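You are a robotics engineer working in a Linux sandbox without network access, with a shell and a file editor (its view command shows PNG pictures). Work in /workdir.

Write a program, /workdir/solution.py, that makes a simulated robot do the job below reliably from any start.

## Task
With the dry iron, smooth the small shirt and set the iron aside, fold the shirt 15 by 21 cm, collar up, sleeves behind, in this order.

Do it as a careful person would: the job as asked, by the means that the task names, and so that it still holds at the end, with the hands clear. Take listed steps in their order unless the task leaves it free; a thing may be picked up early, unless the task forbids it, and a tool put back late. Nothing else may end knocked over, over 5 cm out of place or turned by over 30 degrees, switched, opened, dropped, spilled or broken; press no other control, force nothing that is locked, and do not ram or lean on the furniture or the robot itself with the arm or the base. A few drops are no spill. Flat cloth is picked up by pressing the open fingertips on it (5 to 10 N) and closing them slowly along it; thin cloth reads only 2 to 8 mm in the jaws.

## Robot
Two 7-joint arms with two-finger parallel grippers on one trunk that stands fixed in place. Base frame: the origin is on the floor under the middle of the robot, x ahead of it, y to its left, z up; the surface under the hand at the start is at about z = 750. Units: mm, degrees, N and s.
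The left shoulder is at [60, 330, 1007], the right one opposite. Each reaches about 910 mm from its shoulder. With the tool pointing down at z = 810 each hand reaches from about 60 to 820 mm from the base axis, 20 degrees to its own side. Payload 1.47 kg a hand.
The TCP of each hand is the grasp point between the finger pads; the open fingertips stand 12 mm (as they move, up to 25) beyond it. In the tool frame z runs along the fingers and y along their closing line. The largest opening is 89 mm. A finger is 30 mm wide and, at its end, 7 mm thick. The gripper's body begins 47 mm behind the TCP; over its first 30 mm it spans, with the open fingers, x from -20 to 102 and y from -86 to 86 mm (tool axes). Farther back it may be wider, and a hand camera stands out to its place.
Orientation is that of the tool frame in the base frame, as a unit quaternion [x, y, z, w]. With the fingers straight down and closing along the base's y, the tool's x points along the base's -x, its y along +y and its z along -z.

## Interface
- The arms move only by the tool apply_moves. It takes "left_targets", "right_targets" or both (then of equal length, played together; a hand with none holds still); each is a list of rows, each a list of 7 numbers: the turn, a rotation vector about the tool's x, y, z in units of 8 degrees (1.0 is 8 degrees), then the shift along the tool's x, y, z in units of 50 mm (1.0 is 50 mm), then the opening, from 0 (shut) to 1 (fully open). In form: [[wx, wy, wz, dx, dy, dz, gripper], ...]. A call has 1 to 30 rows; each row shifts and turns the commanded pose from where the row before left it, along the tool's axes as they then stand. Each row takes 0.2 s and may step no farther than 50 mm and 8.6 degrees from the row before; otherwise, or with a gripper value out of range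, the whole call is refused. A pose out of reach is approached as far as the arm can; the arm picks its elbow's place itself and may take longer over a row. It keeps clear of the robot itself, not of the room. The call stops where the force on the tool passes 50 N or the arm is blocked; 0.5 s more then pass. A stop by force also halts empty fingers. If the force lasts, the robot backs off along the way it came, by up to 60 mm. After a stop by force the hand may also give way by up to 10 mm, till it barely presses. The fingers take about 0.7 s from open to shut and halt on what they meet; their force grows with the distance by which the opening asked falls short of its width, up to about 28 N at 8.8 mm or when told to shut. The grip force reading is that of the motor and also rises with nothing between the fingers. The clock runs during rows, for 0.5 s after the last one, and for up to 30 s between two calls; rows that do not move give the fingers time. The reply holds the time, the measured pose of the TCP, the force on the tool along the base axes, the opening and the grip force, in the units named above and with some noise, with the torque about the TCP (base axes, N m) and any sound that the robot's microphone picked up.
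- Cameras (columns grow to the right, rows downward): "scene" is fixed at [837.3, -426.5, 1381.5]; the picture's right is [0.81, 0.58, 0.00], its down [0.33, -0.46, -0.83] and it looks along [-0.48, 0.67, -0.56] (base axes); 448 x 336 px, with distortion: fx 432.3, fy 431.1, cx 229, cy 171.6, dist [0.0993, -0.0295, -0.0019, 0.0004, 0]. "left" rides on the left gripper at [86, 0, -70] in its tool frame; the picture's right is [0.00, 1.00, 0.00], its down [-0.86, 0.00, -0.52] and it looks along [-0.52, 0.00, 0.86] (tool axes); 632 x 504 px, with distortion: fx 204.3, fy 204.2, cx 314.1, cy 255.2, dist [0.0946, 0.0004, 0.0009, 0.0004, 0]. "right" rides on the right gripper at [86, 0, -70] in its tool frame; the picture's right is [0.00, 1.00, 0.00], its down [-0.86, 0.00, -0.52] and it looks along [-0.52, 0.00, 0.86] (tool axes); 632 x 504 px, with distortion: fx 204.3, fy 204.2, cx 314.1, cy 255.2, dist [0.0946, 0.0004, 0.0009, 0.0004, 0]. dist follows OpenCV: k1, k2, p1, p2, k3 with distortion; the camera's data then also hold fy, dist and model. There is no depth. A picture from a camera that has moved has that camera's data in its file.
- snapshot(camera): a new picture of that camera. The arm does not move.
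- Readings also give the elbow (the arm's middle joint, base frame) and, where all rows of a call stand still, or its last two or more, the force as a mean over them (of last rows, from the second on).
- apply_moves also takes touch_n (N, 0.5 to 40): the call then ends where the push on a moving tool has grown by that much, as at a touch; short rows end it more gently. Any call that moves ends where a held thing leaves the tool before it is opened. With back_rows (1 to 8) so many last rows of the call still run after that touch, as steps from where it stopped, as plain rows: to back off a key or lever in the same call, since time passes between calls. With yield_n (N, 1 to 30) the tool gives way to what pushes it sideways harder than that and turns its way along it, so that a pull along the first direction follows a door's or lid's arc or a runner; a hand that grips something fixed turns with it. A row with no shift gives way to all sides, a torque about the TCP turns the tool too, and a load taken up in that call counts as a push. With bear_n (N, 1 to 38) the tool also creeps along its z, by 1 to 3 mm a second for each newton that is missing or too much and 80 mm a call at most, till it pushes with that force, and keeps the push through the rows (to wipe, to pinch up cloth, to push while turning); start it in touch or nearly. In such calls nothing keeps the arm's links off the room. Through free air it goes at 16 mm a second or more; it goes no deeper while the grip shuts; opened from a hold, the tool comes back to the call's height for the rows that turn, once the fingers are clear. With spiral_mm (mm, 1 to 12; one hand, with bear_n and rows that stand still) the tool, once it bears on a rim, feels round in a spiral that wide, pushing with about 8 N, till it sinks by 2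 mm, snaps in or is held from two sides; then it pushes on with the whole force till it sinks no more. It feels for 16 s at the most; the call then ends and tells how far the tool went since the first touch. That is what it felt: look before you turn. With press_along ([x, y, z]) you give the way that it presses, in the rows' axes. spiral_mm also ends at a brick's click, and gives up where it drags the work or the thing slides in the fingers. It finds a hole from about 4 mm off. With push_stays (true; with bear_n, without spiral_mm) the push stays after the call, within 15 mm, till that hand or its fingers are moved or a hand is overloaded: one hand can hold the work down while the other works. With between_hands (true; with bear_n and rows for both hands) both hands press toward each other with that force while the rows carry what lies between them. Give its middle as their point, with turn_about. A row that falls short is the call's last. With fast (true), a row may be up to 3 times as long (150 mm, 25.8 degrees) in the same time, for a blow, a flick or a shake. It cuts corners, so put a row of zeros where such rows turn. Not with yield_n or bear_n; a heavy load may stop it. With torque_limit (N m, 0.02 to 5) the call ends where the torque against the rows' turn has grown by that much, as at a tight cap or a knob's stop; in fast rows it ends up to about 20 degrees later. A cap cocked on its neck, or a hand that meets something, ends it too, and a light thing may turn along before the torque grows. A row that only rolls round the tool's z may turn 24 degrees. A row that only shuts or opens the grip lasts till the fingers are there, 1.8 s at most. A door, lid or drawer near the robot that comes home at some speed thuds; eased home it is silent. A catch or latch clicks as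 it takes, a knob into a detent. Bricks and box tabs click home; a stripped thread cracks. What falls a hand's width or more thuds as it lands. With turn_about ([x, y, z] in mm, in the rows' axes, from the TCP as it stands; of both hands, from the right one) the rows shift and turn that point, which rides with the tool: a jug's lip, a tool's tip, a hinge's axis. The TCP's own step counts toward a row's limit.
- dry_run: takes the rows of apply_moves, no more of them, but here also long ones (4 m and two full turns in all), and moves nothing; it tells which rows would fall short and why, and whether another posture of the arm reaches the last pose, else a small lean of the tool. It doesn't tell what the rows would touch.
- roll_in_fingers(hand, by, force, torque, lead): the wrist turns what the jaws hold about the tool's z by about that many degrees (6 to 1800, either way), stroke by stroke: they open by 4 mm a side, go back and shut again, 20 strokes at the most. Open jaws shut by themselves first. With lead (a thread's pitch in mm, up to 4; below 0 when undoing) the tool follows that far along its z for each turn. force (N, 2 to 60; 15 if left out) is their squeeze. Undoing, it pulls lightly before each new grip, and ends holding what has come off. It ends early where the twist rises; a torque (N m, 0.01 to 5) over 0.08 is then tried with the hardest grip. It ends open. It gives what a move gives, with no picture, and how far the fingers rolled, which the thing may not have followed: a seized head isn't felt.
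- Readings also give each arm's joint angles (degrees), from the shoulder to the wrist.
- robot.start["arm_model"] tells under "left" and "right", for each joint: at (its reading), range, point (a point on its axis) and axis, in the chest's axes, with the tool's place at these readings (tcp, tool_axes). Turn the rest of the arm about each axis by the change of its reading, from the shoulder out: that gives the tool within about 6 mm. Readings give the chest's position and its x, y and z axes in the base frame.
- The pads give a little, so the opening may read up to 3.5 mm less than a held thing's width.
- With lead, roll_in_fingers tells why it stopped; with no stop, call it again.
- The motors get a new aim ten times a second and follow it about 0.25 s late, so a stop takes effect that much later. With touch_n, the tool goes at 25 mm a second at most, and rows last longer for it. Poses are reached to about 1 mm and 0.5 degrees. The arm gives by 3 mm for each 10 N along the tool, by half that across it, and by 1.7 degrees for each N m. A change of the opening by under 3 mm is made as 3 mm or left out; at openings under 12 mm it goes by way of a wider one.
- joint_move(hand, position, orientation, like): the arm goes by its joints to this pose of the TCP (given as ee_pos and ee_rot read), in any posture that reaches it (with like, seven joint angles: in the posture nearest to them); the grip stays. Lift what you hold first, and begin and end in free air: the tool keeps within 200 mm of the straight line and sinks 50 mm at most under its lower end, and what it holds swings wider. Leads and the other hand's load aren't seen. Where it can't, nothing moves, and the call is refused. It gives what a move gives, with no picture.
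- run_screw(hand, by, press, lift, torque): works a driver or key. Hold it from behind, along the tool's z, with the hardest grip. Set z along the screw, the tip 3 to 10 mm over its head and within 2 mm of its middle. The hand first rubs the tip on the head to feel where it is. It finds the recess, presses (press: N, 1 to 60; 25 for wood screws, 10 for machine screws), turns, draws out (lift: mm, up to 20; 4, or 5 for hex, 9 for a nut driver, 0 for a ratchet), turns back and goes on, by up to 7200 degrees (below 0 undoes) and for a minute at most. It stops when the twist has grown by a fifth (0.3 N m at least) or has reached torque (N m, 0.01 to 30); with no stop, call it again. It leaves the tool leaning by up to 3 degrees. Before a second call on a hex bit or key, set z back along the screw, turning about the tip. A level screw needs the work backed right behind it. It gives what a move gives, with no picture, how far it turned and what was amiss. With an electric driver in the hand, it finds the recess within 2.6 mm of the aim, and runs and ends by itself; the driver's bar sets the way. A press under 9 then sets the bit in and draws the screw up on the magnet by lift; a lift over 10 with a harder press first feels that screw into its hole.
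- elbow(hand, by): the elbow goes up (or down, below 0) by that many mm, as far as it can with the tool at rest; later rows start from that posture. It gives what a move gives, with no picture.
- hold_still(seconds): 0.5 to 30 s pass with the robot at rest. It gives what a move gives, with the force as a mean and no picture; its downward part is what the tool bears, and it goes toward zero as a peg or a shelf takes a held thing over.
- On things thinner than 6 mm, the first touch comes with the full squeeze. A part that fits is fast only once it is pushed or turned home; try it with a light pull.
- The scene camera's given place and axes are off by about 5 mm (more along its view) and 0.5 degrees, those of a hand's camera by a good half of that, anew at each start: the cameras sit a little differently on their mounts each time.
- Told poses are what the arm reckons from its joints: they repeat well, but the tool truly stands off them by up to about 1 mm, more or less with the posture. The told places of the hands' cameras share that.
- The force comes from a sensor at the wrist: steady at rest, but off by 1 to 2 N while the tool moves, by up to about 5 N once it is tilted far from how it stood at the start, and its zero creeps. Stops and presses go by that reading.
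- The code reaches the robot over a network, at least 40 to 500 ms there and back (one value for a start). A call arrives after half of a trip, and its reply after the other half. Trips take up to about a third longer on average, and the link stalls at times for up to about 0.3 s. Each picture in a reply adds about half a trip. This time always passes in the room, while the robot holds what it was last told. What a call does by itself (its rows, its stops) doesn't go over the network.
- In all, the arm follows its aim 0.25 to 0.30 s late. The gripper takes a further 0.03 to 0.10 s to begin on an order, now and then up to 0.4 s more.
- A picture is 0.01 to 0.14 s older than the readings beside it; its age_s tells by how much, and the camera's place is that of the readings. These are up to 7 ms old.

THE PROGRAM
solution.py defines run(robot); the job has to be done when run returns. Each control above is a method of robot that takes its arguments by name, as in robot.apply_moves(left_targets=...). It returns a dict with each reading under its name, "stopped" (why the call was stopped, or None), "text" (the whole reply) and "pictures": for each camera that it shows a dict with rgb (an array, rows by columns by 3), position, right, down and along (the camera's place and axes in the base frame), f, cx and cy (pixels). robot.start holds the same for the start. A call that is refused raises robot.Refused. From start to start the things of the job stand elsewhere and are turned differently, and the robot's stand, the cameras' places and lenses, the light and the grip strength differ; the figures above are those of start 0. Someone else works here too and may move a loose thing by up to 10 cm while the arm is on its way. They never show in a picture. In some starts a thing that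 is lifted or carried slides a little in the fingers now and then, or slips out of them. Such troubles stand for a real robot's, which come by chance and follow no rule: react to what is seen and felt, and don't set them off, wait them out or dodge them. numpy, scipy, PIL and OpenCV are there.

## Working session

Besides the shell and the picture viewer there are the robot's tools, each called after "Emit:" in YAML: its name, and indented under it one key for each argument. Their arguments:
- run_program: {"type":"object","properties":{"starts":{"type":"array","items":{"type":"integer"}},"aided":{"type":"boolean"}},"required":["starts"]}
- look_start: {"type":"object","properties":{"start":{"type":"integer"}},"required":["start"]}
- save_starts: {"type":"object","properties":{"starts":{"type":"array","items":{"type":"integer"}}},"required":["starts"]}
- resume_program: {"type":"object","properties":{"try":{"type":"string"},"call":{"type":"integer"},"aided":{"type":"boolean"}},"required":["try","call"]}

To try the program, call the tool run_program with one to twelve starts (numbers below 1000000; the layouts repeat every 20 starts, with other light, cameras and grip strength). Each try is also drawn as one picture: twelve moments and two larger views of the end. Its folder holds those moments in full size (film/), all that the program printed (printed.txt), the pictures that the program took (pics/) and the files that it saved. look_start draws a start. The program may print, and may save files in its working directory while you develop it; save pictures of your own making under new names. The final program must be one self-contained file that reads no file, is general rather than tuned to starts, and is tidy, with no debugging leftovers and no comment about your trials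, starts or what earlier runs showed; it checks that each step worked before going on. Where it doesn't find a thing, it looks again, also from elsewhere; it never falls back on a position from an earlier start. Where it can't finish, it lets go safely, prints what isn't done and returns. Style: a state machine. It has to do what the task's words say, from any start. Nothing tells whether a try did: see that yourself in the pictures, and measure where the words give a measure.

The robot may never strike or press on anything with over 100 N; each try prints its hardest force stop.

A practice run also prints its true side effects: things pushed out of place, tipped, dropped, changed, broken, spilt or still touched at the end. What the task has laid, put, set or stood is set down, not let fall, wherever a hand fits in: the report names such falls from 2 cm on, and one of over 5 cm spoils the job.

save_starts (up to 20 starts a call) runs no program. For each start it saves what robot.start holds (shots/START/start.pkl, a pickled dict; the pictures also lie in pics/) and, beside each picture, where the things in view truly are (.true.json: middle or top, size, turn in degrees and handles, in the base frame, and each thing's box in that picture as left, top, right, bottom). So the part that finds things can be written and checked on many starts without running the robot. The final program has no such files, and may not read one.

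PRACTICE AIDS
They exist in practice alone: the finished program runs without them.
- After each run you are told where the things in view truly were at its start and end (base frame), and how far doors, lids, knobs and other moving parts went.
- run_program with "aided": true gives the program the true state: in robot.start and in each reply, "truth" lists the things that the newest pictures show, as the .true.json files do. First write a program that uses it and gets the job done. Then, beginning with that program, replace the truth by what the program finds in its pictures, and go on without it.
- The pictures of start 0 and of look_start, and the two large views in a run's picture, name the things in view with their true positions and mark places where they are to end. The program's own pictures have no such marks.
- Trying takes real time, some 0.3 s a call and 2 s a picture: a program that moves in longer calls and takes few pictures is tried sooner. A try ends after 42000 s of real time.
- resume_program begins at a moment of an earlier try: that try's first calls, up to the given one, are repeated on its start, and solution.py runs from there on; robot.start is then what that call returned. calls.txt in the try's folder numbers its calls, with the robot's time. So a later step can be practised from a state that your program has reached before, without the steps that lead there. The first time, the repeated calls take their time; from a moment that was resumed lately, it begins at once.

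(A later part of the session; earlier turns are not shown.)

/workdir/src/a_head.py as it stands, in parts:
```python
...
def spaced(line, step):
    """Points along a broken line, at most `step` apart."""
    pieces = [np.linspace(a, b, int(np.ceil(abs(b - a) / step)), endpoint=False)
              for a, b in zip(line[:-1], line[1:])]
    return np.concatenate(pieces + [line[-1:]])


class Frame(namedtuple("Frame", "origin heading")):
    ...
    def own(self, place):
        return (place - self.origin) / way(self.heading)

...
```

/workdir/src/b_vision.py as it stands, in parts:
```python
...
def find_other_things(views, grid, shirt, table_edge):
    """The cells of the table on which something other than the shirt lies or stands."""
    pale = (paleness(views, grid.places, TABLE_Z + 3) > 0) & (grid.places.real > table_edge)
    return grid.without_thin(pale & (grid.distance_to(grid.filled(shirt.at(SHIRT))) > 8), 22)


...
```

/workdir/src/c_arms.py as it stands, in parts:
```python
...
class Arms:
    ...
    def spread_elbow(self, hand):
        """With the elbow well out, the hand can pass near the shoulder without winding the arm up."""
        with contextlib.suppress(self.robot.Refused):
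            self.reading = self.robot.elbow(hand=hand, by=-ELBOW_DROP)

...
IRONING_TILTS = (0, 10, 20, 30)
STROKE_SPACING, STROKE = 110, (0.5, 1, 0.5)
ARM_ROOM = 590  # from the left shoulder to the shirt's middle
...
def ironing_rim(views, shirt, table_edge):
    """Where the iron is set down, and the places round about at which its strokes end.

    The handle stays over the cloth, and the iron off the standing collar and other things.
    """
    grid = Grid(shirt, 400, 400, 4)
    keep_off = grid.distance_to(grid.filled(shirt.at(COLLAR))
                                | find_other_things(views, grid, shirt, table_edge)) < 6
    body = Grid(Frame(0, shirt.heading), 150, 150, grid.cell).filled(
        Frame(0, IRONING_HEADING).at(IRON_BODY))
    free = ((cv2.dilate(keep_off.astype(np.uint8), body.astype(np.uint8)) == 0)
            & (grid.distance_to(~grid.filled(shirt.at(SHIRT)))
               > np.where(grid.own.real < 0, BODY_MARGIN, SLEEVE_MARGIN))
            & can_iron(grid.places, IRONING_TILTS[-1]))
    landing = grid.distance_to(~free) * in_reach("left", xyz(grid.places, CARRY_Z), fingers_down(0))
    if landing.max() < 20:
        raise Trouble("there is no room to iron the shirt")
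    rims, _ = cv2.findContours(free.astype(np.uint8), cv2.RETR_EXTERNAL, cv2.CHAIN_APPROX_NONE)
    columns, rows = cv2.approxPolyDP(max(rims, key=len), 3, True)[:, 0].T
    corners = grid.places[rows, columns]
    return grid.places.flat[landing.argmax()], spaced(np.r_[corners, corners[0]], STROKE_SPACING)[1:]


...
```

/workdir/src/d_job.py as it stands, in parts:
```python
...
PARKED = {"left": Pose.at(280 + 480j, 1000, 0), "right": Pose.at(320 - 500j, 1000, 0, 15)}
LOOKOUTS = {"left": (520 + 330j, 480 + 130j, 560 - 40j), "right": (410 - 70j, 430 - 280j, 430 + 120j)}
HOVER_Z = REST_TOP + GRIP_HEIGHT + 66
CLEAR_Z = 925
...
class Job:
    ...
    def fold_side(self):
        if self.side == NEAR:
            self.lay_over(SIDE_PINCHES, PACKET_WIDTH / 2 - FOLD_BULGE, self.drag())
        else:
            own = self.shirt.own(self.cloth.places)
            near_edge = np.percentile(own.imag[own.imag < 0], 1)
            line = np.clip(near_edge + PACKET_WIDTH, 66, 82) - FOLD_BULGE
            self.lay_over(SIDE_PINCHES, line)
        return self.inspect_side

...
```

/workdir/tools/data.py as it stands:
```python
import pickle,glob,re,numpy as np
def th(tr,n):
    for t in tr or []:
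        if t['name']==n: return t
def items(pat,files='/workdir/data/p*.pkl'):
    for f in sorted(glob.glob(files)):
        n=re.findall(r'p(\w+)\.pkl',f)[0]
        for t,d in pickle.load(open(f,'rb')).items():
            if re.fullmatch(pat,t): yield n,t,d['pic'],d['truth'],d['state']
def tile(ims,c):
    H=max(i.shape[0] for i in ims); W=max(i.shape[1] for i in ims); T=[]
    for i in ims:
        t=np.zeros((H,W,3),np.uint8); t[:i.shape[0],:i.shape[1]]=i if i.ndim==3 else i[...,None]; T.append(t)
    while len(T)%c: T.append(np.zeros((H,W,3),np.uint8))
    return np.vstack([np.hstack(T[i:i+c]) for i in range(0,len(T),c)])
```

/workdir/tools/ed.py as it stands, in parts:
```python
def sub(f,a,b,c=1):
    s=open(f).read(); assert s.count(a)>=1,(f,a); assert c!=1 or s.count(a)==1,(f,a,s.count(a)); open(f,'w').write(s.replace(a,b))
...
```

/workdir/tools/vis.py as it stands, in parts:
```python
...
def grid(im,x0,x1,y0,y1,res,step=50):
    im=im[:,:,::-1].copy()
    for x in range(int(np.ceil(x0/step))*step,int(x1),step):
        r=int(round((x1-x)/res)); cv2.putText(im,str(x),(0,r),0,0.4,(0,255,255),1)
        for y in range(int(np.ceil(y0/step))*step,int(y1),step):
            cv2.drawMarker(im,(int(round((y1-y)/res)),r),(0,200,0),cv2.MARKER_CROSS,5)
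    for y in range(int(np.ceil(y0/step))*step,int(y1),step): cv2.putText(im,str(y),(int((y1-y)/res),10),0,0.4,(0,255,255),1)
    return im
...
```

```bash
cd /workdir && cat tools/ed.py tools/build.sh tools/keep.sh && cat dev/log.py && cat tools/fake2.py | head -150 && cat tools/pk.py
```

```text
def sub(f,a,b,c=1):
    s=open(f).read(); assert s.count(a)>=1,(f,a); assert c!=1 or s.count(a)==1,(f,a,s.count(a)); open(f,'w').write(s.replace(a,b))
def between(f,a,b,new):
    s=open(f).read(); i=s.index(a); j=s.index(b,i); open(f,'w').write(s[:i]+new+s[j:])
H,V,A,J=['/workdir/src/'+x for x in ('a_head.py','b_vision.py','c_arms.py','d_job.py')]
#!/bin/bash
# build.sh [dev file ...]  -> solution.py
cd /workdir; cat src/[a-d]_*.py "$@" > solution.py; python3 -m py_compile solution.py && wc -l solution.py
#!/bin/bash
cd /workdir; r=$1; for d in runs/$(printf %03d $r)_start*; do n=${d##*start}; cp $d/pics.pkl data/r${r}_$n.pkl; cp $d/log.txt data/r${r}_$n.txt; done; date


# ======== development logging (never part of the final program)
import pickle, time, traceback
T0 = time.time(); PICS = {}; NOW = dict(state='', job=None, truth=None)
def log(*a):
    with open('log.txt', 'a') as f: f.write(' '.join(str(x) for x in a) + '\n')
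def th(tr, n):
    for t in tr or []:
        if t['name'] == n: return t
def truth_str():
    tr, job, o = NOW['truth'], NOW['job'], ''
    t = th(tr, 'small shirt')
    if t and job and job.shirt:
        P = np.array(t['own_corners'] + [t['neck']]); w = job.shirt.own(P[:, 0] + 1j * P[:, 1])
        o += ' S' + ' '.join(f'{a.real:.0f},{a.imag:.0f},{z - 750:.0f}' for a, z in zip(w, P[:, 2])) + f" top{t['top_z']:.0f}"
    t = th(tr, 'dry iron')
    if t and 'fold' not in NOW['state']: o += f" I{[round(v) for v in t['handles'][0]]} y{t['yaw']:.0f} t{t['tilt']}"
    return o
class Proxy:
    def __init__(s, r): s.r = r; s.start = r.start; s.Refused = r.Refused; s.n = 0; s.last = r.start
    def __getattr__(s, name):
        def call(**kw):
            try: r = getattr(s.r, name)(**kw)
            except s.Refused as e: log('   REFUSED', name, kw.get('hand'), kw.get('position'), e); raise
            s.n += 1; NOW['truth'] = r.get('truth'); reply = r; r = s.last = {**s.last, 'stopped': None, 'text': '', **r}
            hs = [h for h in HANDS if h + '_targets' in kw or kw.get('hand') == h]
            o = f"  {s.n} t{r['time_s']} {name[:4]}"
            if name == 'snapshot':
                h = kw['camera']; tag = f"{h[0]}_{s.n}_{NOW['state']}"; o += ' ' + tag
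                job = NOW['job']
                PICS[tag] = dict(pic=r['pictures'][h], truth=r.get('truth'), state=dict({k: v for k, v in r.items() if k not in ('pictures', 'truth', 'text')}, shirt=job and job.shirt and tuple(job.shirt), edge=job and job.table_edge))
                pickle.dump(PICS, open('pics.pkl', 'wb'))
            for h in hs:
                o += f" {h[0].upper()}{[round(v) for v in r[h + '_ee_pos']]} F{r[h + '_force']} g{r[h + '_finger_gap']}".replace(', ', ',')
                if name in ('joint_move', 'elbow') or r['stopped'] or 'press_along' in kw: o += f" q{[round(v) for v in r[h + '_joint angles']]}".replace(', ', ',')
            if r['stopped']: o += ' STOP ' + str(r['stopped'])[:90]
            for l in r['text'].split('\n'):
                if any(w in l for w in ('out of reach', 'short', 'sound', 'heard', 'thud', 'clear of')): o += ' TEXT ' + l[:200]
            log(o + truth_str()); return reply
        return call
def traced(name):
    f = getattr(Job, name)
    def g(self):
        NOW['state'] = name; NOW['job'] = self; log(f'== {name} real {time.time() - T0:.0f}')
        try: r = f(self)
        except Trouble as e: log('   TROUBLE', e); raise
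        log(f'   -> shirt {self.shirt and (np.round(self.shirt.origin), round(self.shirt.heading, 1))} iron {self.iron and (np.round(self.iron.origin), self.iron.heading)}'.replace('np.complex128', '').replace('np.float64', '').replace('np.int64', '') + truth_str()); return r
    g.__name__ = name; setattr(Job, name, g)
for _n in 'locate_shirt align_shirt turn_shirt locate_iron take_iron smooth locate_rest put_iron fold_side inspect_side tuck_in fold_in_half inspect_packet withdraw give_up'.split(): traced(_n)
VAR = {}
def main(robot): Job(robot).run()
def run(robot):
    for pos, code in VAR.items():
        if np.linalg.norm(np.array(pos) - robot.start['left_ee_pos']) < 2: log('VAR', code); exec(code, globals())
    try: main(Proxy(robot))
    except Exception: log(traceback.format_exc()); print(traceback.format_exc()[-150:])
"""offline stand-in with a flat synthetic world: catches coding errors, long rows, reach"""
import sys,pickle,time
exec(open('/workdir/tools/lib.py').read())
LAY={0:(498,-21,189),1:(504,-70,5),2:(448,-120,175),5:(654,-120,-10),6:(648,30,180),8:(548,30,170),11:(548,-170,180),13:(504,-120,10),14:(598,-120,170),15:(604,31,0),18:(654,29,12)}
class Refused(Exception): pass
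U,Vv=np.meshgrid(np.arange(632.),np.arange(504.)); RAY=np.stack([(U-314)/204,(Vv-255)/204,U*0+1],-1)
class Fake:
    Refused=Refused
    def __init__(s,n):
        s.start=pickle.load(open('/workdir/shots/0/start.pkl','rb')); s.st=dict(s.start,stopped=None,text='')
        x,y,h=LAY[n]; s.c=complex(x,y); s.shirt=Frame(s.c,h); s.cut=lambda o:True; s.iron=Frame(s.c+92+372j,0); s.held=False; s.t=0; s.n=0; s.near={'left':(1e9,),'right':(1e9,)}; s.far=0; s.path=[]
    def rep(s): s.t+=0.8; s.n+=1; return dict(s.st)
    def setp(s,h,p,R):
        s.st[h+'_ee_pos']=list(p); s.st[h+'_ee_rot']=R.as_quat().tolist()
        d=np.linalg.norm(p-R.apply([0,0,237])-xyz(SHOULDERS[h],1002)); s.near[h]=min(s.near[h],(round(d),np.round(p).tolist())); s.far=max(s.far,d)
    def apply_moves(s,left_targets=None,right_targets=None,**kw):
        if left_targets and right_targets: assert len(left_targets)==len(right_targets)
        s.st['stopped']=None
        for h,rows in (('left',left_targets),('right',right_targets)):
            if not rows: continue
            assert len(rows)<=30
            p=np.array(s.st[h+'_ee_pos']); R=Rotation.from_quat(s.st[h+'_ee_rot'])
            for r in rows:
                assert np.linalg.norm(r[:3])*8<=8.6,('turn',r); assert np.linalg.norm(r[3:6])<=1,('shift',r); assert 0<=r[6]<=1
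                p=p+R.apply(np.array(r[3:6])*50); R=R*Rotation.from_rotvec(np.array(r[:3])*8,degrees=True); s.setp(h,p,R)
                if s.held and 'bear_n' in kw: s.path.append(complex(*p[:2]))
            g=r[6]*89
            if 'touch_n' in kw: s.st['stopped']='the force on the tool changed by as much as was asked'; s.setp(h,p+[0,0,12],R)
            if h=='left':
                s.held=g<20 and (s.held or (abs(complex(*p[:2])-s.iron.origin)<10 and p[2]>840))
                if s.held: x=R.apply([-1,0,0]); s.iron=Frame(complex(*p[:2]),np.degrees(np.arctan2(x[1],x[0])))
                s.st['left_force']=[0,0,-9 if s.held else 0]
            s.st[h+'_finger_gap']=28 if s.held and h=='left' else max(g,4)
        s.t+=0.2*len(left_targets or right_targets); return s.rep()
    def joint_move(s,hand,position,orientation,like=None):
        json.dumps([position,orientation,like]); s.st['stopped']=None; s.setp(hand,np.array(position),Rotation.from_quat(orientation)); s.t+=3; return s.rep()
    def elbow(s,hand,by): return s.rep()
    def snapshot(s,camera):
        p=np.array(s.st[camera+'_ee_pos']); R=Rotation.from_quat(s.st[camera+'_ee_rot'])
        A=R.apply([[0,1,0],[-.857,0,-.515],[-.515,0,.857]]); c=p+R.apply([86,0,-70]); d=RAY@A; t=(753-c[2])/np.minimum(d[...,2],-1e-3); P=(c[0]+t*d[...,0])+1j*(c[1]+t*d[...,1])
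        g=Grid(s.shirt,260,260,1); m=g.filled(s.shirt.at(SHIRT))&s.cut(g.own); q=P-s.c
        pale=(ndimage.map_coordinates(m*1.,g.index(P),order=0)>0)|(q.real<-248)|((q.real>3)&(q.real<243)&(q.imag<-228))|((q.real>2)&(q.real<237)&(q.imag>300)&(q.imag<435))
        rgb=np.where(pale[...,None],[200,200,200],[110,45,45]).astype(np.uint8)
        return dict(s.rep(),pictures={camera:dict(rgb=rgb,position=c,right=A[0],down=A[1],along=A[2],f=204,fy=204,cx=314,cy=255,dist=[0]*5)})
Mount.learn=lambda *a:None
class J(Job):
    def turn_shirt(s):
        g=working_place(s.views,s.shirt,s.table_edge); r=super().turn_shirt(); W.shirt=g; print('  goal',np.round(g.origin-W.c),'edge',round(s.table_edge-W.c.real),end=''); return r
    def lay_over(s,pinches,line,drag=0):
        tl=[SideFold(h,s.shirt,s.side,p,line).tilt for h,p in pinches.items()]
        super().lay_over(pinches,line,drag); W.shirt=W.shirt.shifted(-drag); print(f' line {line:.0f} drag {drag:.0f} tilt {tl}',end='')
        W.cut=(lambda o:o.imag>-75) if s.side==NEAR else (lambda o:abs(o.imag)<75)
    def fold_in_half(s):
        r=super().fold_in_half(); f=HalfFold(s.cloth.outline(),38); print(' half',f.hand,f.tilt,err(W.shirt,s.shirt)); W.cut=lambda o:(abs(o.imag)<75)&(o.real<-5); return r
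    def smooth(s):
        r=super().smooth(); g=Grid(W.shirt,260,260,4); m=g.filled(W.shirt.at(SHIRT)); dw=sum(g.filled(Frame(p,138).at(SOLE))*0.2 for p in W.path)
        print(f' tilt {[(t,len(p)//3) for t,p in ironing_rounds(*s.ironing)]} rows {len(W.path)} cover {(dw[m]>0).mean():.3f} >1s {(dw[m]>1).mean():.3f} max {dw.max():.0f}s')
        im=np.dstack([np.clip(dw*60,0,255),m*120,m*0]).astype(np.uint8); r_,c_=g.index(np.array(W.path)); im=cv2.resize(im,None,fx=3,fy=3,interpolation=0); cv2.polylines(im,[np.c_[c_*3,r_*3].astype(np.int32)],False,(255,255,255)); IM.append(im[::-1,::-1]); return r
find_iron=lambda *a:Iron(W.iron,759); find_rest=lambda *a:Frame(W.c+92+372j,2); IM=[]
for n in map(int,sys.argv[1:] or LAY):
    W=Fake(n); t=time.time(); print(n,LAY[n],end=''); J(W).run(); print('   calls',W.n,'t',round(W.t),'cpu',round(time.time()-t),'near',W.near,'far',round(W.far))
cv2.imwrite('/workdir/out/a.png',tile(IM,4))
exec(open('/workdir/tools/lib.py').read())
import re
ims=[]
for f in sys.argv[1:]:
    V=load(f); ks=[k for k,v in V.items() if 'inspect_packet' in v.tag]
    if not ks: print(f,'no packet'); continue
    v=V[ks[-2]]; S=Frame(*v.st['shirt']); t=th(v.truth,'small shirt'); n=f.split('_')[-1][:-4]
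    C=np.array(t['corners'])[:,:2]@[1,1j]; c=S.own(C); L=open(f[:-3]+'txt').read(); seg=L[L.rindex('== fold_in_half'):]
    g=re.findall(r'\] g(\d\.\d)',seg)[:2]; nk=S.own(complex(*t['neck'][:2])); hm=S.own(np.array(t['own_corners'])[:2,:2]@[1,1j])
    print(n,'gaps',g,'fold %.0f,%.0f end %.0f,%.0f'%tuple(np.sort(c.real)[::-1]),'w %.0f'%np.ptp(c.imag),'neck %.0f,%.0f'%(nk.real,nk.imag),'hemcorners',np.round(hm.real),'top',t['top_z'],'open',t['lies_open'])
    G=Grid(Frame(S.at(-105),S.heading),150,100,0.8); im=np.ascontiguousarray(top(v,G,762))
    for u in (0,-215):
        r,_=G.index(S.at(u)); r=int(im.shape[0]-1-r); cv2.line(im,(0,r),(14,r),(0,255,0)); cv2.line(im,(236,r),(250,r),(0,255,0))
    cv2.putText(im,n,(5,15),0,.5,(255,255,0)); ims.append(im)
show(ims,6)
```

```bash
cd /workdir && python3 - <<'E'
exec(open('tools/ed.py').read())
sub(A,"STROKE_SPACING, STROKE = 110,","STROKE_SPACING, STROKE = 85,")
sub(A,"find_other_things(views, grid, shirt, table_edge)) < 6","find_other_things(views, grid, shirt, table_edge)) < 3")
sub(J,"np.percentile(own.imag[own.imag < 0], 1)","np.percentile(own.imag, 0.4)")
sub(A,'"""With the elbow well out, the hand can pass near the shoulder without winding the arm up."""','"""With the elbow well out, the arm does not wind up as the hand nears the shoulder."""')
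sub(A,"""    return grid.places.flat[landing.argmax()], spaced(np.r_[corners, corners[0]], STROKE_SPACING)[1:]
""","""    ends = spaced(np.r_[corners, corners[0]], STROKE_SPACING)[1:]
    return grid.places.flat[landing.argmax()], ends
""")
sub(J,"""LOOKOUTS = {"left": (520 + 330j, 480 + 130j, 560 - 40j), "right": (410 - 70j, 430 - 280j, 430 + 120j)}""","""LOOKOUTS = {"left": (520 + 330j, 480 + 130j, 560 - 40j),
            "right": (410 - 70j, 430 - 280j, 430 + 120j)}""")
E
awk 'length>100{print FILENAME": "FNR}' src/*.py; cat tools/lib.py | head -40; python3 tools/fake2.py 2>&1 | tail -40
```

```text
import sys; sys.path.insert(0,'/workdir/tools')
from data import *
import cv2,time,glob
exec(''.join(open(f).read() for f in sorted(glob.glob('/workdir/src/[a-d]_*.py'))))
TP=np.array([-175-154j,-175+154j,172+131j,172-131j,205])
def true_shirt(tr):
    t=th(tr,'small shirt'); P=np.array(t['own_corners']+[t['neck']])[:,:2]@[1,1j]
    r=((P-P.mean())*(TP-TP.mean()).conj()).sum(); r/=abs(r); return Frame(P.mean()-r*TP.mean(),np.degrees(np.angle(r)))
def true_iron(tr):
    t=th(tr,'dry iron'); h=t['handles'][0]; return Frame(complex(*h[:2])-4*way(t['yaw']),t['yaw']),h[2]-102
def err(T,F): e=T.own(F.origin); return f"{e.real:.0f},{e.imag:.0f},{wrap(F.heading-T.heading):.1f}"
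MOUNTS={}
def view(n,t,c,st,hidden=None):
    h={'l':'left','r':'right'}[t[0]]; m=MOUNTS.setdefault((n,h),Mount()); R=Rotation.from_quat(st[h+'_ee_rot'])
    if st[h+'_finger_gap']>87: m.learn(c,np.array(st[h+'_ee_pos']),R)
    return View(c,hidden or BEHIND_OPEN_GRIPPER,R.apply(m.offset))
import json,pickle
def starts(h):
    for d in sorted(glob.glob('/workdir/shots/*'),key=lambda d:int(d.split('/')[-1])):
        st=pickle.load(open(d+'/start.pkl','rb')); tr=sum((json.load(open(f))['things'] for f in glob.glob(d+'/pics/*.true.json')),[])
        yield 's'+d.split('/')[-1],h[0]+'_start',st['pictures'][h],tr,st
def load(f):
    """views of a logged run, in order"""
    M={}; out={}
    for t,d in pickle.load(open(f,'rb')).items():
        h={'l':'left','r':'right'}[t[0]]; st=d['state']; m=M.setdefault(h,Mount()); R=Rotation.from_quat(st[h+'_ee_rot']); g=st[h+'_finger_gap']; op=g>87
        if op: m.learn(d['pic'],np.array(st[h+'_ee_pos']),R)
        v=View(d['pic'],BEHIND_OPEN_GRIPPER if g>60 else BEHIND_SHUT_GRIPPER if g<20 else BEHIND_HELD_IRON,R.apply(m.offset)); v.truth=d['truth']; v.st=st; v.tag=t; out[int(t.split('_')[1])]=v
    return out
def top(v,grid,z=753):
    im=np.dstack([np.nan_to_num(v.sample(v.picture['rgb'][...,i].astype(float),grid.places,z)) for i in range(3)]).astype(np.uint8); return im[::-1,::-1]
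def show(ims,c,name='a'): cv2.imwrite(f'/workdir/out/{name}.png',tile([np.ascontiguousarray(i) for i in ims],c)[...,::-1])
1 (504, -70, 5)  goal (8+20j) edge -249 tilt [(0, 16), (20, 2)] rows 302 cover 0.947 >1s 0.887 max 18s
 line 72 drag 98 tilt [0, 0] line 73 drag 0 tilt [0, 0] half left 0 5,-1,0.1
The shirt measures 146 by 204 mm.
   calls 114 t 273 cpu 4 near {'left': (325, [292.0, 103.0, 784.0]), 'right': (262, [330.0, -220.0, 985.0])} far 713
2 (448, -120, 175)  goal (16+20j) edge -246 tilt [(0, 16), (20, 2)] rows 302 cover 0.947 >1s 0.887 max 18s
 line 72 drag 106 tilt [0, 0] line 73 drag 0 tilt [0, 0] half left 0 5,-1,0.1
The shirt measures 146 by 204 mm.
   calls 114 t 272 cpu 4 near {'left': (300, [357.0, 121.0, 849.0]), 'right': (205, [174.0, -161.0, 784.0])} far 708
5 (654, -120, -10)  goal (-0+16j) edge -246 tilt [(0, 8), (30, 8)] rows 258 cover 0.886 >1s 0.797 max 18s
 line 72 drag 148 tilt [0, 0] line 74 drag 0 tilt [0, 0] half left 20 5,-1,-0.1
The shirt measures 144 by 204 mm.
   calls 113 t 264 cpu 4 near {'left': (342, [381.0, 310.0, 965.0]), 'right': (275, [376.0, -274.0, 985.0])} far 721
6 (648, 30, 180)  goal 20j edge -246 tilt [(0, 11), (30, 7)] rows 298 cover 0.947 >1s 0.887 max 18s
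 line 72 drag 148 tilt [0, 0] line 74 drag 0 tilt [0, -4] half left 0 5,-1,-0.1
The shirt measures 144 by 204 mm.
   calls 114 t 274 cpu 4 near {'left': (343, [378.0, 203.0, 784.0]), 'right': (307, [332.0, -325.0, 996.0])} far 720
8 (548, 30, 170)  goal (32+20j) edge -249 tilt [(0, 16), (20, 2)] rows 302 cover 0.947 >1s 0.887 max 18s
 line 72 drag 122 tilt [0, 0] line 73 drag 0 tilt [0, 0] half left 0 5,-1,-0.1
The shirt measures 148 by 202 mm.
   calls 114 t 274 cpu 4 near {'left': (304, [336.0, 203.0, 784.0]), 'right': (300, [322.0, -325.0, 996.0])} far 717
11 (548, -170, 180)  goal 20j edge -249 tilt [(0, 11), (30, 7)] rows 289 cover 0.943 >1s 0.869 max 19s
 line 72 drag 90 tilt [0, 0] line 73 drag 0 tilt [0, 0] half right 0 5,-1,-0.1
The shirt measures 148 by 204 mm.
   calls 113 t 265 cpu 3 near {'left': (335, [313.0, 357.0, 984.0]), 'right': (238, [330.0, -320.0, 985.0])} far 708
13 (504, -120, 10)  goal (-0+20j) edge -249 tilt [(0, 15), (20, 3)] rows 299 cover 0.947 >1s 0.887 max 18s
 line 72 drag 90 tilt [0, 0] line 73 drag 0 tilt [0, 0] half left 0 5,-1,0.1
The shirt measures 146 by 204 mm.
   calls 114 t 272 cpu 4 near {'left': (335, [310.0, 381.0, 983.0]), 'right': (240, [230.0, -161.0, 784.0])} far 718
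14 (598, -120, 170)  goal 20j edge -246 tilt [(0, 10), (30, 7)] rows 279 cover 0.943 >1s 0.861 max 19s
 line 72 drag 128 tilt [0, 0] line 74 drag 0 tilt [0, 0] half left 10 5,-1,-0.1
The shirt measures 144 by 204 mm.
   calls 113 t 268 cpu 3 near {'left': (343, [308.0, 403.0, 989.0]), 'right': (251, [340.0, -270.0, 985.0])} far 723
15 (604, 31, 0)  goal (-0+20j) edge -246 tilt [(0, 15), (20, 3)] rows 299 cover 0.947 >1s 0.887 max 18s
 line 72 drag 134 tilt [0, 0] line 74 drag 0 tilt [0, 0] half left 0 5,-1,-0.1
The shirt measures 144 by 202 mm.
   calls 114 t 273 cpu 3 near {'left': (315, [348.0, 204.0, 784.0]), 'right': (302, [325.0, -325.0, 996.0])} far 713
18 (654, 29, 12)  goal (4+20j) edge -246 tilt [(0, 11), (30, 7)] rows 298 cover 0.945 >1s 0.884 max 18s
 line 72 drag 152 tilt [0, 0] line 74 drag 0 tilt [0, -8] half left 0 5,-1,-0.1
The shirt measures 144 by 202 mm.
   calls 114 t 275 cpu 3 near {'left': (349, [384.0, 202.0, 784.0]), 'right': (308, [334.0, -325.0, 996.0])} far 718
```

```bash
cd /workdir && echo "MOST_TRIES = 5" > dev/cap.py && tools/build.sh dev/log.py dev/cap.py
```

```text
1188 solution.py
```

Emit:
run_program:
  starts: [243,247,249,250,252,255,256,257,240,242,245,258]
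  aided: true

```text
start 243: the program ran to its end; ended at 286 s after 114 calls; force stops 0; side effects: none; picture: runs/018_start243/film.png
truly, at the start (base frame, mm): dry iron middle [718.0, 350.0, 816.0], turned 0.0 degrees; small shirt middle [598.0, -20.0, 752.0], its own corners (two of the hem, then the upper outer ends) [[791.0, 116.0, 751.0], [761.0, -190.0, 751.0], [418.0, -134.0, 753.0], [443.0, 127.0, 754.0]], the middle of its top edge [398.0, 0.0, 756.0], 100% lying open
truly, at the end (base frame, mm): dry iron middle [716.0, 349.0, 816.0], turned 0.0 degrees; small shirt middle [467.0, 81.0, 762.0], its own corners (two of the hem, then the upper outer ends) [[470.0, 161.0, 764.0], [504.0, 153.0, 757.0], [468.0, 130.0, 765.0], [430.0, 131.0, 758.0]], the middle of its top edge [469.0, 180.0, 767.0], 24% lying open; ironing basin middle [464.0, -502.0, 780.0], turned -86.0 degrees; water spray bottle middle [665.0, -715.0, 862.0], turned 180.0 degrees; yellow duster middle [664.0, -600.0, 753.0], its own corners [[595.0, -526.0, 753.0], [592.0, -664.0, 754.0], [729.0, -672.0, 753.0], [732.0, -534.0, 755.0]], 100% lying open; socket switch middle [668.0, 472.0, 797.0], turned to 11.0 degrees (shut -11.0, open 11.0); water spray bottle trigger middle [696.0, -715.0, 930.0], turned to -0.0 degrees (shut 0.0, open 20.0)
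truly, parts that move: socket switch turns from -11 (shut) to 11 (open) degrees: 11 at the start, 11 to 11 on the way, 11 at the end; heat dial of the iron turns from 0 (shut) to 270 (open) degrees: 270 at the start, 270 to 270 on the way, 270 at the end; water spray bottle trigger turns from 0 (shut) to 20 (open) degrees: -0 at the start, -0 to -0 on the way, -0 at the end
The shirt measures 142 by 230 mm.

start 247: the program ran to its end; ended at 292 s after 114 calls; force stops 0; side effects: none; picture: runs/018_start247/film.png
truly, at the start (base frame, mm): dry iron middle [718.0, 350.0, 816.0], turned 0.0 degrees; small shirt middle [598.0, -20.0, 752.0], its own corners (two of the hem, then the upper outer ends) [[772.0, 139.0, 751.0], [782.0, -168.0, 751.0], [434.0, -157.0, 753.0], [425.0, 106.0, 753.0]], the middle of its top edge [397.0, -27.0, 756.0], 100% lying open; heat dial of the iron middle [766.0, 352.0, 876.0], turned to 270.0 degrees (shut 0.0, open 270.0)
truly, at the end (base frame, mm): dry iron middle [715.0, 351.0, 816.0], turned 0.0 degrees; small shirt middle [474.0, 93.0, 763.0], its own corners (two of the hem, then the upper outer ends) [[470.0, 171.0, 763.0], [483.0, 173.0, 761.0], [489.0, 150.0, 763.0], [440.0, 135.0, 758.0]], the middle of its top edge [472.0, 194.0, 765.0], 25% lying open; ironing basin middle [469.0, -521.0, 780.0], turned -87.0 degrees; water spray bottle middle [665.0, -715.0, 862.0], turned 180.0 degrees; yellow duster middle [664.0, -600.0, 753.0], its own corners [[595.0, -526.0, 753.0], [592.0, -664.0, 754.0], [729.0, -672.0, 753.0], [732.0, -534.0, 755.0]], 100% lying open; socket switch middle [668.0, 472.0, 797.0], turned to 11.0 degrees (shut -11.0, open 11.0)
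truly, parts that move: heat dial of the iron turns from 0 (shut) to 270 (open) degrees: 270 at the start, 270 to 270 on the way, 270 at the end; socket switch turns from -11 (shut) to 11 (open) degrees: 11 at the start, 11 to 11 on the way, 11 at the end
The shirt measures 153 by 227 mm.

start 249: the program ran to its end; ended at 264 s after 114 calls; force stops 0; side effects: none; picture: runs/018_start249/film.png
truly, at the start (base frame, mm): dry iron middle [668.0, 300.0, 816.0], turned 0.0 degrees; small shirt middle [547.0, -71.0, 752.0], its own corners (two of the hem, then the upper outer ends) [[693.0, 114.0, 751.0], [753.0, -187.0, 752.0], [408.0, -232.0, 753.0], [358.0, 26.0, 754.0]], the middle of its top edge [351.0, -109.0, 756.0], 100% lying open
truly, at the end (base frame, mm): dry iron middle [667.0, 301.0, 816.0], turned 0.0 degrees; small shirt middle [459.0, 31.0, 762.0], its own corners (two of the hem, then the upper outer ends) [[434.0, 115.0, 758.0], [474.0, 110.0, 764.0], [468.0, 75.0, 766.0], [442.0, 86.0, 767.0]], the middle of its top edge [450.0, 125.0, 766.0], 25% lying open; ironing basin middle [420.0, -586.0, 780.0], turned -92.0 degrees; socket switch middle [618.0, 422.0, 797.0], turned to 11.0 degrees (shut -11.0, open 11.0); yellow duster middle [614.0, -650.0, 753.0], its own corners [[545.0, -576.0, 753.0], [542.0, -714.0, 754.0], [679.0, -722.0, 753.0], [682.0, -584.0, 755.0]], 100% lying open; water spray bottle middle [615.0, -765.0, 862.0], turned 180.0 degrees; handkerchief middle [676.0, -426.0, 751.0], its own corners [[551.0, -295.0, 751.0], [542.0, -533.0, 752.0], [784.0, -546.0, 752.0], [794.0, -309.0, 751.0]], 100% lying open
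truly, parts that move: socket switch turns from -11 (shut) to 11 (open) degrees: 11 at the start, 11 to 11 on the way, 11 at the end; heat dial of the iron turns from 0 (shut) to 270 (open) degrees: 270 at the start, 270 to 270 on the way, 270 at the end
The shirt measures 148 by 228 mm.

start 250: the program ran to its end; ended at 288 s after 114 calls; force stops 0; side effects: none; picture: runs/018_start250/film.png
truly, at the start (base frame, mm): dry iron middle [718.0, 351.0, 816.0], turned 0.0 degrees; small shirt middle [598.0, -21.0, 752.0], its own corners (two of the hem, then the upper outer ends) [[748.0, 162.0, 751.0], [801.0, -141.0, 751.0], [455.0, -179.0, 753.0], [410.0, 80.0, 753.0]], the middle of its top edge [400.0, -55.0, 756.0], 100% lying open
truly, at the end (base frame, mm): dry iron middle [713.0, 350.0, 816.0], turned 0.0 degrees; small shirt middle [471.0, 90.0, 762.0], its own corners (two of the hem, then the upper outer ends) [[468.0, 167.0, 764.0], [501.0, 172.0, 758.0], [495.0, 148.0, 764.0], [444.0, 152.0, 757.0]], the middle of its top edge [474.0, 187.0, 766.0], 25% lying open; ironing basin middle [468.0, -556.0, 780.0], turned -90.0 degrees; water spray bottle middle [665.0, -715.0, 862.0], turned 180.0 degrees; yellow duster middle [664.0, -600.0, 753.0], its own corners [[596.0, -526.0, 753.0], [592.0, -663.0, 754.0], [729.0, -672.0, 753.0], [733.0, -534.0, 755.0]], 100% lying open; socket switch middle [668.0, 472.0, 797.0], turned to 11.0 degrees (shut -11.0, open 11.0)
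truly, parts that move: socket switch turns from -11 (shut) to 11 (open) degrees: 11 at the start, 11 to 11 on the way, 11 at the end; heat dial of the iron turns from 0 (shut) to 270 (open) degrees: 270 at the start, 270 to 270 on the way, 270 at the end
The shirt measures 154 by 242 mm.
Not done: folding the shirt to size.

start 252: the program ran to its end; ended at 274 s after 114 calls; force stops 0; side effects: none; picture: runs/018_start252/film.png
truly, at the start (base frame, mm): dry iron middle [718.0, 350.0, 816.0], turned 0.0 degrees; small shirt middle [598.0, -20.0, 752.0], its own corners (two of the hem, then the upper outer ends) [[785.0, 124.0, 751.0], [769.0, -182.0, 751.0], [423.0, -143.0, 753.0], [436.0, 120.0, 753.0]], the middle of its top edge [397.0, -10.0, 756.0], 100% lying open; handkerchief middle [726.0, -376.0, 751.0], its own corners [[601.0, -245.0, 751.0], [592.0, -483.0, 752.0], [834.0, -496.0, 752.0], [844.0, -259.0, 751.0]], 100% lying open; ironing basin middle [470.0, -486.0, 780.0], turned -92.0 degrees
truly, at the end (base frame, mm): dry iron middle [710.0, 350.0, 816.0], turned 1.0 degrees; small shirt middle [470.0, 80.0, 762.0], its own corners (two of the hem, then the upper outer ends) [[463.0, 163.0, 761.0], [493.0, 155.0, 765.0], [484.0, 142.0, 766.0], [441.0, 130.0, 758.0]], the middle of its top edge [456.0, 178.0, 766.0], 26% lying open; ironing basin middle [470.0, -486.0, 780.0], turned -92.0 degrees; water spray bottle middle [665.0, -715.0, 862.0], turned 180.0 degrees; yellow duster middle [664.0, -600.0, 753.0], its own corners [[595.0, -526.0, 753.0], [592.0, -664.0, 754.0], [729.0, -672.0, 753.0], [732.0, -534.0, 755.0]], 100% lying open; socket switch middle [668.0, 472.0, 797.0], turned to 11.0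 degrees (shut -11.0, open 11.0); water spray bottle trigger middle [696.0, -715.0, 930.0], turned to -0.0 degrees (shut 0.0, open 20.0)
truly, parts that move: socket switch turns from -11 (shut) to 11 (open) degrees: 11 at the start, 11 to 11 on the way, 11 at the end; heat dial of the iron turns from 0 (shut) to 270 (open) degrees: 270 at the start, 270 to 270 on the way, 270 at the end; water spray bottle trigger turns from 0 (shut) to 20 (open) degrees: -0 at the start, -0 to -0 on the way, -0 at the end
The shirt measures 152 by 232 mm.

start 255: the program ran to its end; ended at 301 s after 114 calls; force stops 0; side effects: none; picture: runs/018_start255/film.png
truly, at the start (base frame, mm): dry iron middle [718.0, 400.0, 816.0], turned 0.0 degrees; small shirt middle [604.0, 30.0, 752.0], its own corners (two of the hem, then the upper outer ends) [[445.0, -145.0, 751.0], [406.0, 160.0, 751.0], [754.0, 182.0, 752.0], [787.0, -78.0, 753.0]], the middle of its top edge [803.0, 56.0, 756.0], 100% lying open; heat dial of the iron middle [766.0, 402.0, 876.0], turned to 270.0 degrees (shut 0.0, open 270.0); socket switch middle [668.0, 522.0, 797.0], turned to 11.0 degrees (shut -11.0, open 11.0); iron rest middle [718.0, 400.0, 755.0], turned -88.0 degrees; iron plug middle [735.0, 522.0, 800.0], turned 0.0 degrees
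truly, at the end (base frame, mm): dry iron middle [712.0, 399.0, 816.0], turned 2.0 degrees; small shirt middle [475.0, 134.0, 761.0], its own corners (two of the hem, then the upper outer ends) [[470.0, 212.0, 769.0], [494.0, 216.0, 758.0], [499.0, 192.0, 758.0], [448.0, 190.0, 758.0]], the middle of its top edge [472.0, 233.0, 769.0], 26% lying open; ironing basin middle [458.0, -502.0, 780.0], turned -91.0 degrees; water spray bottle middle [665.0, -665.0, 862.0], turned 180.0 degrees; yellow duster middle [664.0, -550.0, 753.0], its own corners [[595.0, -476.0, 753.0], [592.0, -614.0, 754.0], [729.0, -622.0, 753.0], [733.0, -484.0, 755.0]], 100% lying open; socket switch middle [668.0, 522.0, 797.0], turned to 11.0 degrees (shut -11.0, open 11.0)
truly, parts that move: heat dial of the iron turns from 0 (shut) to 270 (open) degrees: 270 at the start, 270 to 270 on the way, 270 at the end; socket switch turns from -11 (shut) to 11 (open) degrees: 11 at the start, 11 to 11 on the way, 11 at the end
The shirt measures 150 by 238 mm.
Not done: folding the shirt to size.

start 256: the program ran to its end; ended at 253 s after 113 calls; force stops 0; side effects: none; picture: runs/018_start256/film.png
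truly, at the start (base frame, mm): dry iron middle [668.0, 200.0, 816.0], turned 0.0 degrees; small shirt middle [548.0, -170.0, 752.0], its own corners (two of the hem, then the upper outer ends) [[738.0, -30.0, 751.0], [715.0, -336.0, 751.0], [370.0, -289.0, 753.0], [390.0, -26.0, 753.0]], the middle of its top edge [347.0, -155.0, 756.0], 100% lying open; socket switch middle [618.0, 322.0, 797.0], turned to 11.0 degrees (shut -11.0, open 11.0); heat dial of the iron middle [716.0, 202.0, 876.0], turned to 270.0 degrees (shut 0.0, open 270.0); iron plug middle [685.0, 322.0, 800.0], turned 0.0 degrees; iron rest middle [668.0, 200.0, 755.0], turned -88.0 degrees
truly, at the end (base frame, mm): dry iron middle [669.0, 203.0, 816.0], turned -1.0 degrees; small shirt middle [459.0, -63.0, 762.0], its own corners (two of the hem, then the upper outer ends) [[446.0, 20.0, 764.0], [470.0, 16.0, 761.0], [464.0, -8.0, 764.0], [435.0, -1.0, 758.0]], the middle of its top edge [454.0, 36.0, 765.0], 25% lying open; ironing basin middle [405.0, -657.0, 780.0], turned -89.0 degrees; handkerchief middle [676.0, -526.0, 751.0], its own corners [[551.0, -395.0, 751.0], [542.0, -633.0, 752.0], [784.0, -646.0, 752.0], [794.0, -409.0, 751.0]], 100% lying open
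truly, parts that move: socket switch turns from -11 (shut) to 11 (open) degrees: 11 at the start, 11 to 11 on the way, 11 at the end; heat dial of the iron turns from 0 (shut) to 270 (open) degrees: 270 at the start, 270 to 270 on the way, 270 at the end
The shirt measures 146 by 226 mm.

start 257: the program ran to its end; ended at 269 s after 114 calls; force stops 0; side effects: none; picture: runs/018_start257/film.png
truly, at the start (base frame, mm): dry iron middle [718.0, 400.0, 816.0], turned 0.0 degrees; small shirt middle [598.0, 30.0, 752.0], its own corners (two of the hem, then the upper outer ends) [[792.0, 164.0, 751.0], [760.0, -141.0, 751.0], [417.0, -83.0, 753.0], [445.0, 179.0, 754.0]], the middle of its top edge [398.0, 51.0, 756.0], 100% lying open; socket switch middle [668.0, 522.0, 797.0], turned to 11.0 degrees (shut -11.0, open 11.0); heat dial of the iron middle [766.0, 402.0, 876.0], turned to 270.0 degrees (shut 0.0, open 270.0); iron rest middle [718.0, 400.0, 755.0], turned -88.0 degrees; iron plug middle [735.0, 522.0, 800.0], turned 0.0 degrees
truly, at the end (base frame, mm): dry iron middle [710.0, 401.0, 816.0], turned 0.0 degrees; small shirt middle [467.0, 132.0, 762.0], its own corners (two of the hem, then the upper outer ends) [[459.0, 216.0, 760.0], [499.0, 218.0, 758.0], [488.0, 191.0, 763.0], [438.0, 189.0, 758.0]], the middle of its top edge [458.0, 226.0, 765.0], 26% lying open; ironing basin middle [465.0, -521.0, 780.0], turned -86.0 degrees; water spray bottle middle [665.0, -665.0, 862.0], turned 180.0 degrees; yellow duster middle [664.0, -550.0, 753.0], its own corners [[595.0, -476.0, 753.0], [592.0, -614.0, 754.0], [729.0, -622.0, 753.0], [733.0, -484.0, 755.0]], 100% lying open; socket switch middle [668.0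, 522.0, 797.0], turned to 11.0 degrees (shut -11.0, open 11.0)
truly, parts that move: socket switch turns from -11 (shut) to 11 (open) degrees: 11 at the start, 11 to 11 on the way, 11 at the end; heat dial of the iron turns from 0 (shut) to 270 (open) degrees: 270 at the start, 270 to 270 on the way, 270 at the end
The shirt measures 151 by 232 mm.

start 240: the program ran to its end; ended at 292 s after 114 calls; force stops 0; side effects: none; picture: runs/018_start240/film.png
truly, at the start (base frame, mm): dry iron middle [618.0, 351.0, 816.0], turned 0.0 degrees; small shirt middle [498.0, -20.0, 752.0], its own corners (two of the hem, then the upper outer ends) [[651.0, 159.0, 751.0], [699.0, -144.0, 751.0], [352.0, -176.0, 753.0], [311.0, 84.0, 753.0]], the middle of its top edge [299.0, -52.0, 756.0], 100% lying open; socket switch middle [568.0, 472.0, 797.0], turned to 11.0 degrees (shut -11.0, open 11.0); heat dial of the iron middle [666.0, 352.0, 876.0], turned to 270.0 degrees (shut 0.0, open 270.0); iron plug middle [635.0, 472.0, 800.0], turned 0.0 degrees; iron rest middle [618.0, 350.0, 755.0], turned -88.0 degrees
truly, at the end (base frame, mm): dry iron middle [614.0, 350.0, 816.0], turned 0.0 degrees; small shirt middle [412.0, 84.0, 762.0], its own corners (two of the hem, then the upper outer ends) [[409.0, 167.0, 762.0], [425.0, 167.0, 764.0], [427.0, 141.0, 764.0], [389.0, 137.0, 758.0]], the middle of its top edge [411.0, 183.0, 766.0], 25% lying open; ironing basin middle [369.0, -535.0, 780.0], turned -91.0 degrees; socket switch middle [568.0, 472.0, 797.0], turned to 11.0 degrees (shut -11.0, open 11.0); water spray bottle middle [565.0, -715.0, 862.0], turned -180.0 degrees; yellow duster middle [564.0, -600.0, 753.0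], its own corners [[496.0, -526.0, 753.0], [492.0, -663.0, 754.0], [629.0, -672.0, 753.0], [633.0, -534.0, 755.0]], 100% lying open; iron plug middle [635.0, 472.0, 800.0], turned 0.0 degrees; handkerchief middle [626.0, -376.0, 751.0], its own corners [[501.0, -245.0, 751.0], [492.0, -483.0, 752.0], [735.0, -496.0, 752.0], [744.0, -258.0, 751.0]], 100% lying open; heat dial of the iron middle [662.0, 352.0, 876.0], turned to 270.0 degrees (shut 0.0, open 270.0); iron rest middle [618.0, 350.0, 755.0], turned -88.0 degrees
truly, parts that move: socket switch turns from -11 (shut) to 11 (open) degrees: 11 at the start, 11 to 11 on the way, 11 at the end; heat dial of the iron turns from 0 (shut) to 270 (open) degrees: 270 at the start, 270 to 270 on the way, 270 at the end
The shirt measures 151 by 239 mm.
Not done: folding the shirt to size.

start 242: the program ran to its end; ended at 293 s after 124 calls; force stops 0; side effects: none; picture: runs/018_start242/film.png
truly, at the start (base frame, mm): dry iron middle [568.0, 250.0, 816.0], turned 0.0 degrees; small shirt middle [448.0, -120.0, 752.0], its own corners (two of the hem, then the upper outer ends) [[632.0, 27.0, 751.0], [621.0, -280.0, 752.0], [275.0, -245.0, 753.0], [284.0, 17.0, 753.0]], the middle of its top edge [247.0, -113.0, 756.0], 100% lying open; heat dial of the iron middle [616.0, 252.0, 876.0], turned to 270.0 degrees (shut 0.0, open 270.0); socket switch middle [518.0, 372.0, 797.0], turned to 11.0 degrees (shut -11.0, open 11.0); iron plug middle [585.0, 372.0, 800.0], turned 0.0 degrees; iron rest middle [568.0, 250.0, 755.0], turned -88.0 degrees; plastic hanger middle [740.0, 558.0, 1147.0], turned -90.0 degrees; plastic hanger middle [780.0, 558.0, 1147.0], turned -90.0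 degrees
truly, at the end (base frame, mm): dry iron middle [579.0, 255.0, 816.0], turned -2.0 degrees; small shirt middle [360.0, -25.0, 761.0], its own corners (two of the hem, then the upper outer ends) [[354.0, 67.0, 763.0], [398.0, 63.0, 759.0], [376.0, 30.0, 765.0], [343.0, 27.0, 758.0]], the middle of its top edge [351.0, 71.0, 771.0], 27% lying open; ironing basin middle [313.0, -640.0, 780.0], turned -95.0 degrees; socket switch middle [518.0, 372.0, 797.0], turned to 11.0 degrees (shut -11.0, open 11.0); handkerchief middle [576.0, -476.0, 751.0], its own corners [[451.0, -345.0, 751.0], [442.0, -583.0, 752.0], [684.0, -596.0, 752.0], [694.0, -359.0, 751.0]], 100% lying open; yellow duster middle [514.0, -700.0, 753.0], its own corners [[445.0, -626.0, 753.0], [442.0, -764.0, 754.0], [579.0, -772.0, 753.0], [582.0, -634.0, 755.0]], 100% lying open; iron plug middle [585.0, 372.0, 800.0], turned 0.0 degrees; water spray bottle middle [515.0, -815.0, 862.0], turned 180.0 degrees; heat dial of the iron middle [627.0, 255.0, 876.0], turned to 270.0 degrees (shut 0.0, open 270.0); iron rest middle [568.0, 250.0, 755.0], turned -88.0 degrees
truly, parts that move: heat dial of the iron turns from 0 (shut) to 270 (open) degrees: 270 at the start, 270 to 270 on the way, 270 at the end; socket switch turns from -11 (shut) to 11 (open) degrees: 11 at the start, 11 to 11 on the way, 11 at the end
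smooth: a move was stopped: stopped in row 4 (left hand): the held thing left the tool; the commanded pose is now the measured one
The shirt measures 148 by 232 mm.

start 245: the program ran to its end; ended at 265 s after 111 calls; force stops 0; side effects: none; picture: runs/018_start245/film.png
truly, at the start (base frame, mm): dry iron middle [768.0, 250.0, 816.0], turned 0.0 degrees; small shirt middle [654.0, -120.0, 752.0], its own corners (two of the hem, then the upper outer ends) [[509.0, -306.0, 751.0], [447.0, -5.0, 751.0], [792.0, 43.0, 754.0], [845.0, -215.0, 754.0]], the middle of its top edge [850.0, -79.0, 756.0], 100% lying open
truly, at the end (base frame, mm): dry iron middle [767.0, 251.0, 816.0], turned -1.0 degrees; small shirt middle [491.0, -15.0, 762.0], its own corners (two of the hem, then the upper outer ends) [[478.0, 72.0, 764.0], [503.0, 64.0, 762.0], [502.0, 19.0, 759.0], [474.0, 43.0, 763.0]], the middle of its top edge [483.0, 76.0, 772.0], 26% lying open; ironing basin middle [512.0, -628.0, 780.0], turned -88.0 degrees
truly, parts that move: heat dial of the iron turns from 0 (shut) to 270 (open) degrees: 270 at the start, 270 to 270 on the way, 270 at the end; socket switch turns from -11 (shut) to 11 (open) degrees: 11 at the start, 11 to 11 on the way, 11 at the end
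The shirt measures 152 by 228 mm.

start 258: the program ran to its end; ended at 298 s after 114 calls; force stops 0; side effects: none; picture: runs/018_start258/film.png
truly, at the start (base frame, mm): dry iron middle [768.0, 400.0, 816.0], turned 0.0 degrees; small shirt middle [654.0, 29.0, 752.0], its own corners (two of the hem, then the upper outer ends) [[449.0, -89.0, 751.0], [505.0, 213.0, 751.0], [843.0, 128.0, 753.0], [795.0, -130.0, 753.0]], the middle of its top edge [851.0, -7.0, 756.0], 100% lying open; socket switch middle [718.0, 522.0, 797.0], turned to 11.0 degrees (shut -11.0, open 11.0); heat dial of the iron middle [816.0, 402.0, 876.0], turned to 270.0 degrees (shut 0.0, open 270.0); iron rest middle [768.0, 400.0, 755.0], turned -88.0 degrees; iron plug middle [785.0, 522.0, 800.0], turned 0.0 degrees
truly, at the end (base frame, mm): dry iron middle [763.0, 400.0, 816.0], turned 3.0 degrees; small shirt middle [495.0, 127.0, 763.0], its own corners (two of the hem, then the upper outer ends) [[492.0, 209.0, 763.0], [514.0, 207.0, 762.0], [504.0, 170.0, 768.0], [466.0, 187.0, 758.0]], the middle of its top edge [487.0, 225.0, 769.0], 25% lying open; ironing basin middle [506.0, -473.0, 780.0], turned -88.0 degrees
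truly, parts that move: socket switch turns from -11 (shut) to 11 (open) degrees: 11 at the start, 11 to 11 on the way, 11 at the end; heat dial of the iron turns from 0 (shut) to 270 (open) degrees: 270 at the start, 270 to 270 on the way, 270 at the end
The shirt measures 148 by 234 mm.
```

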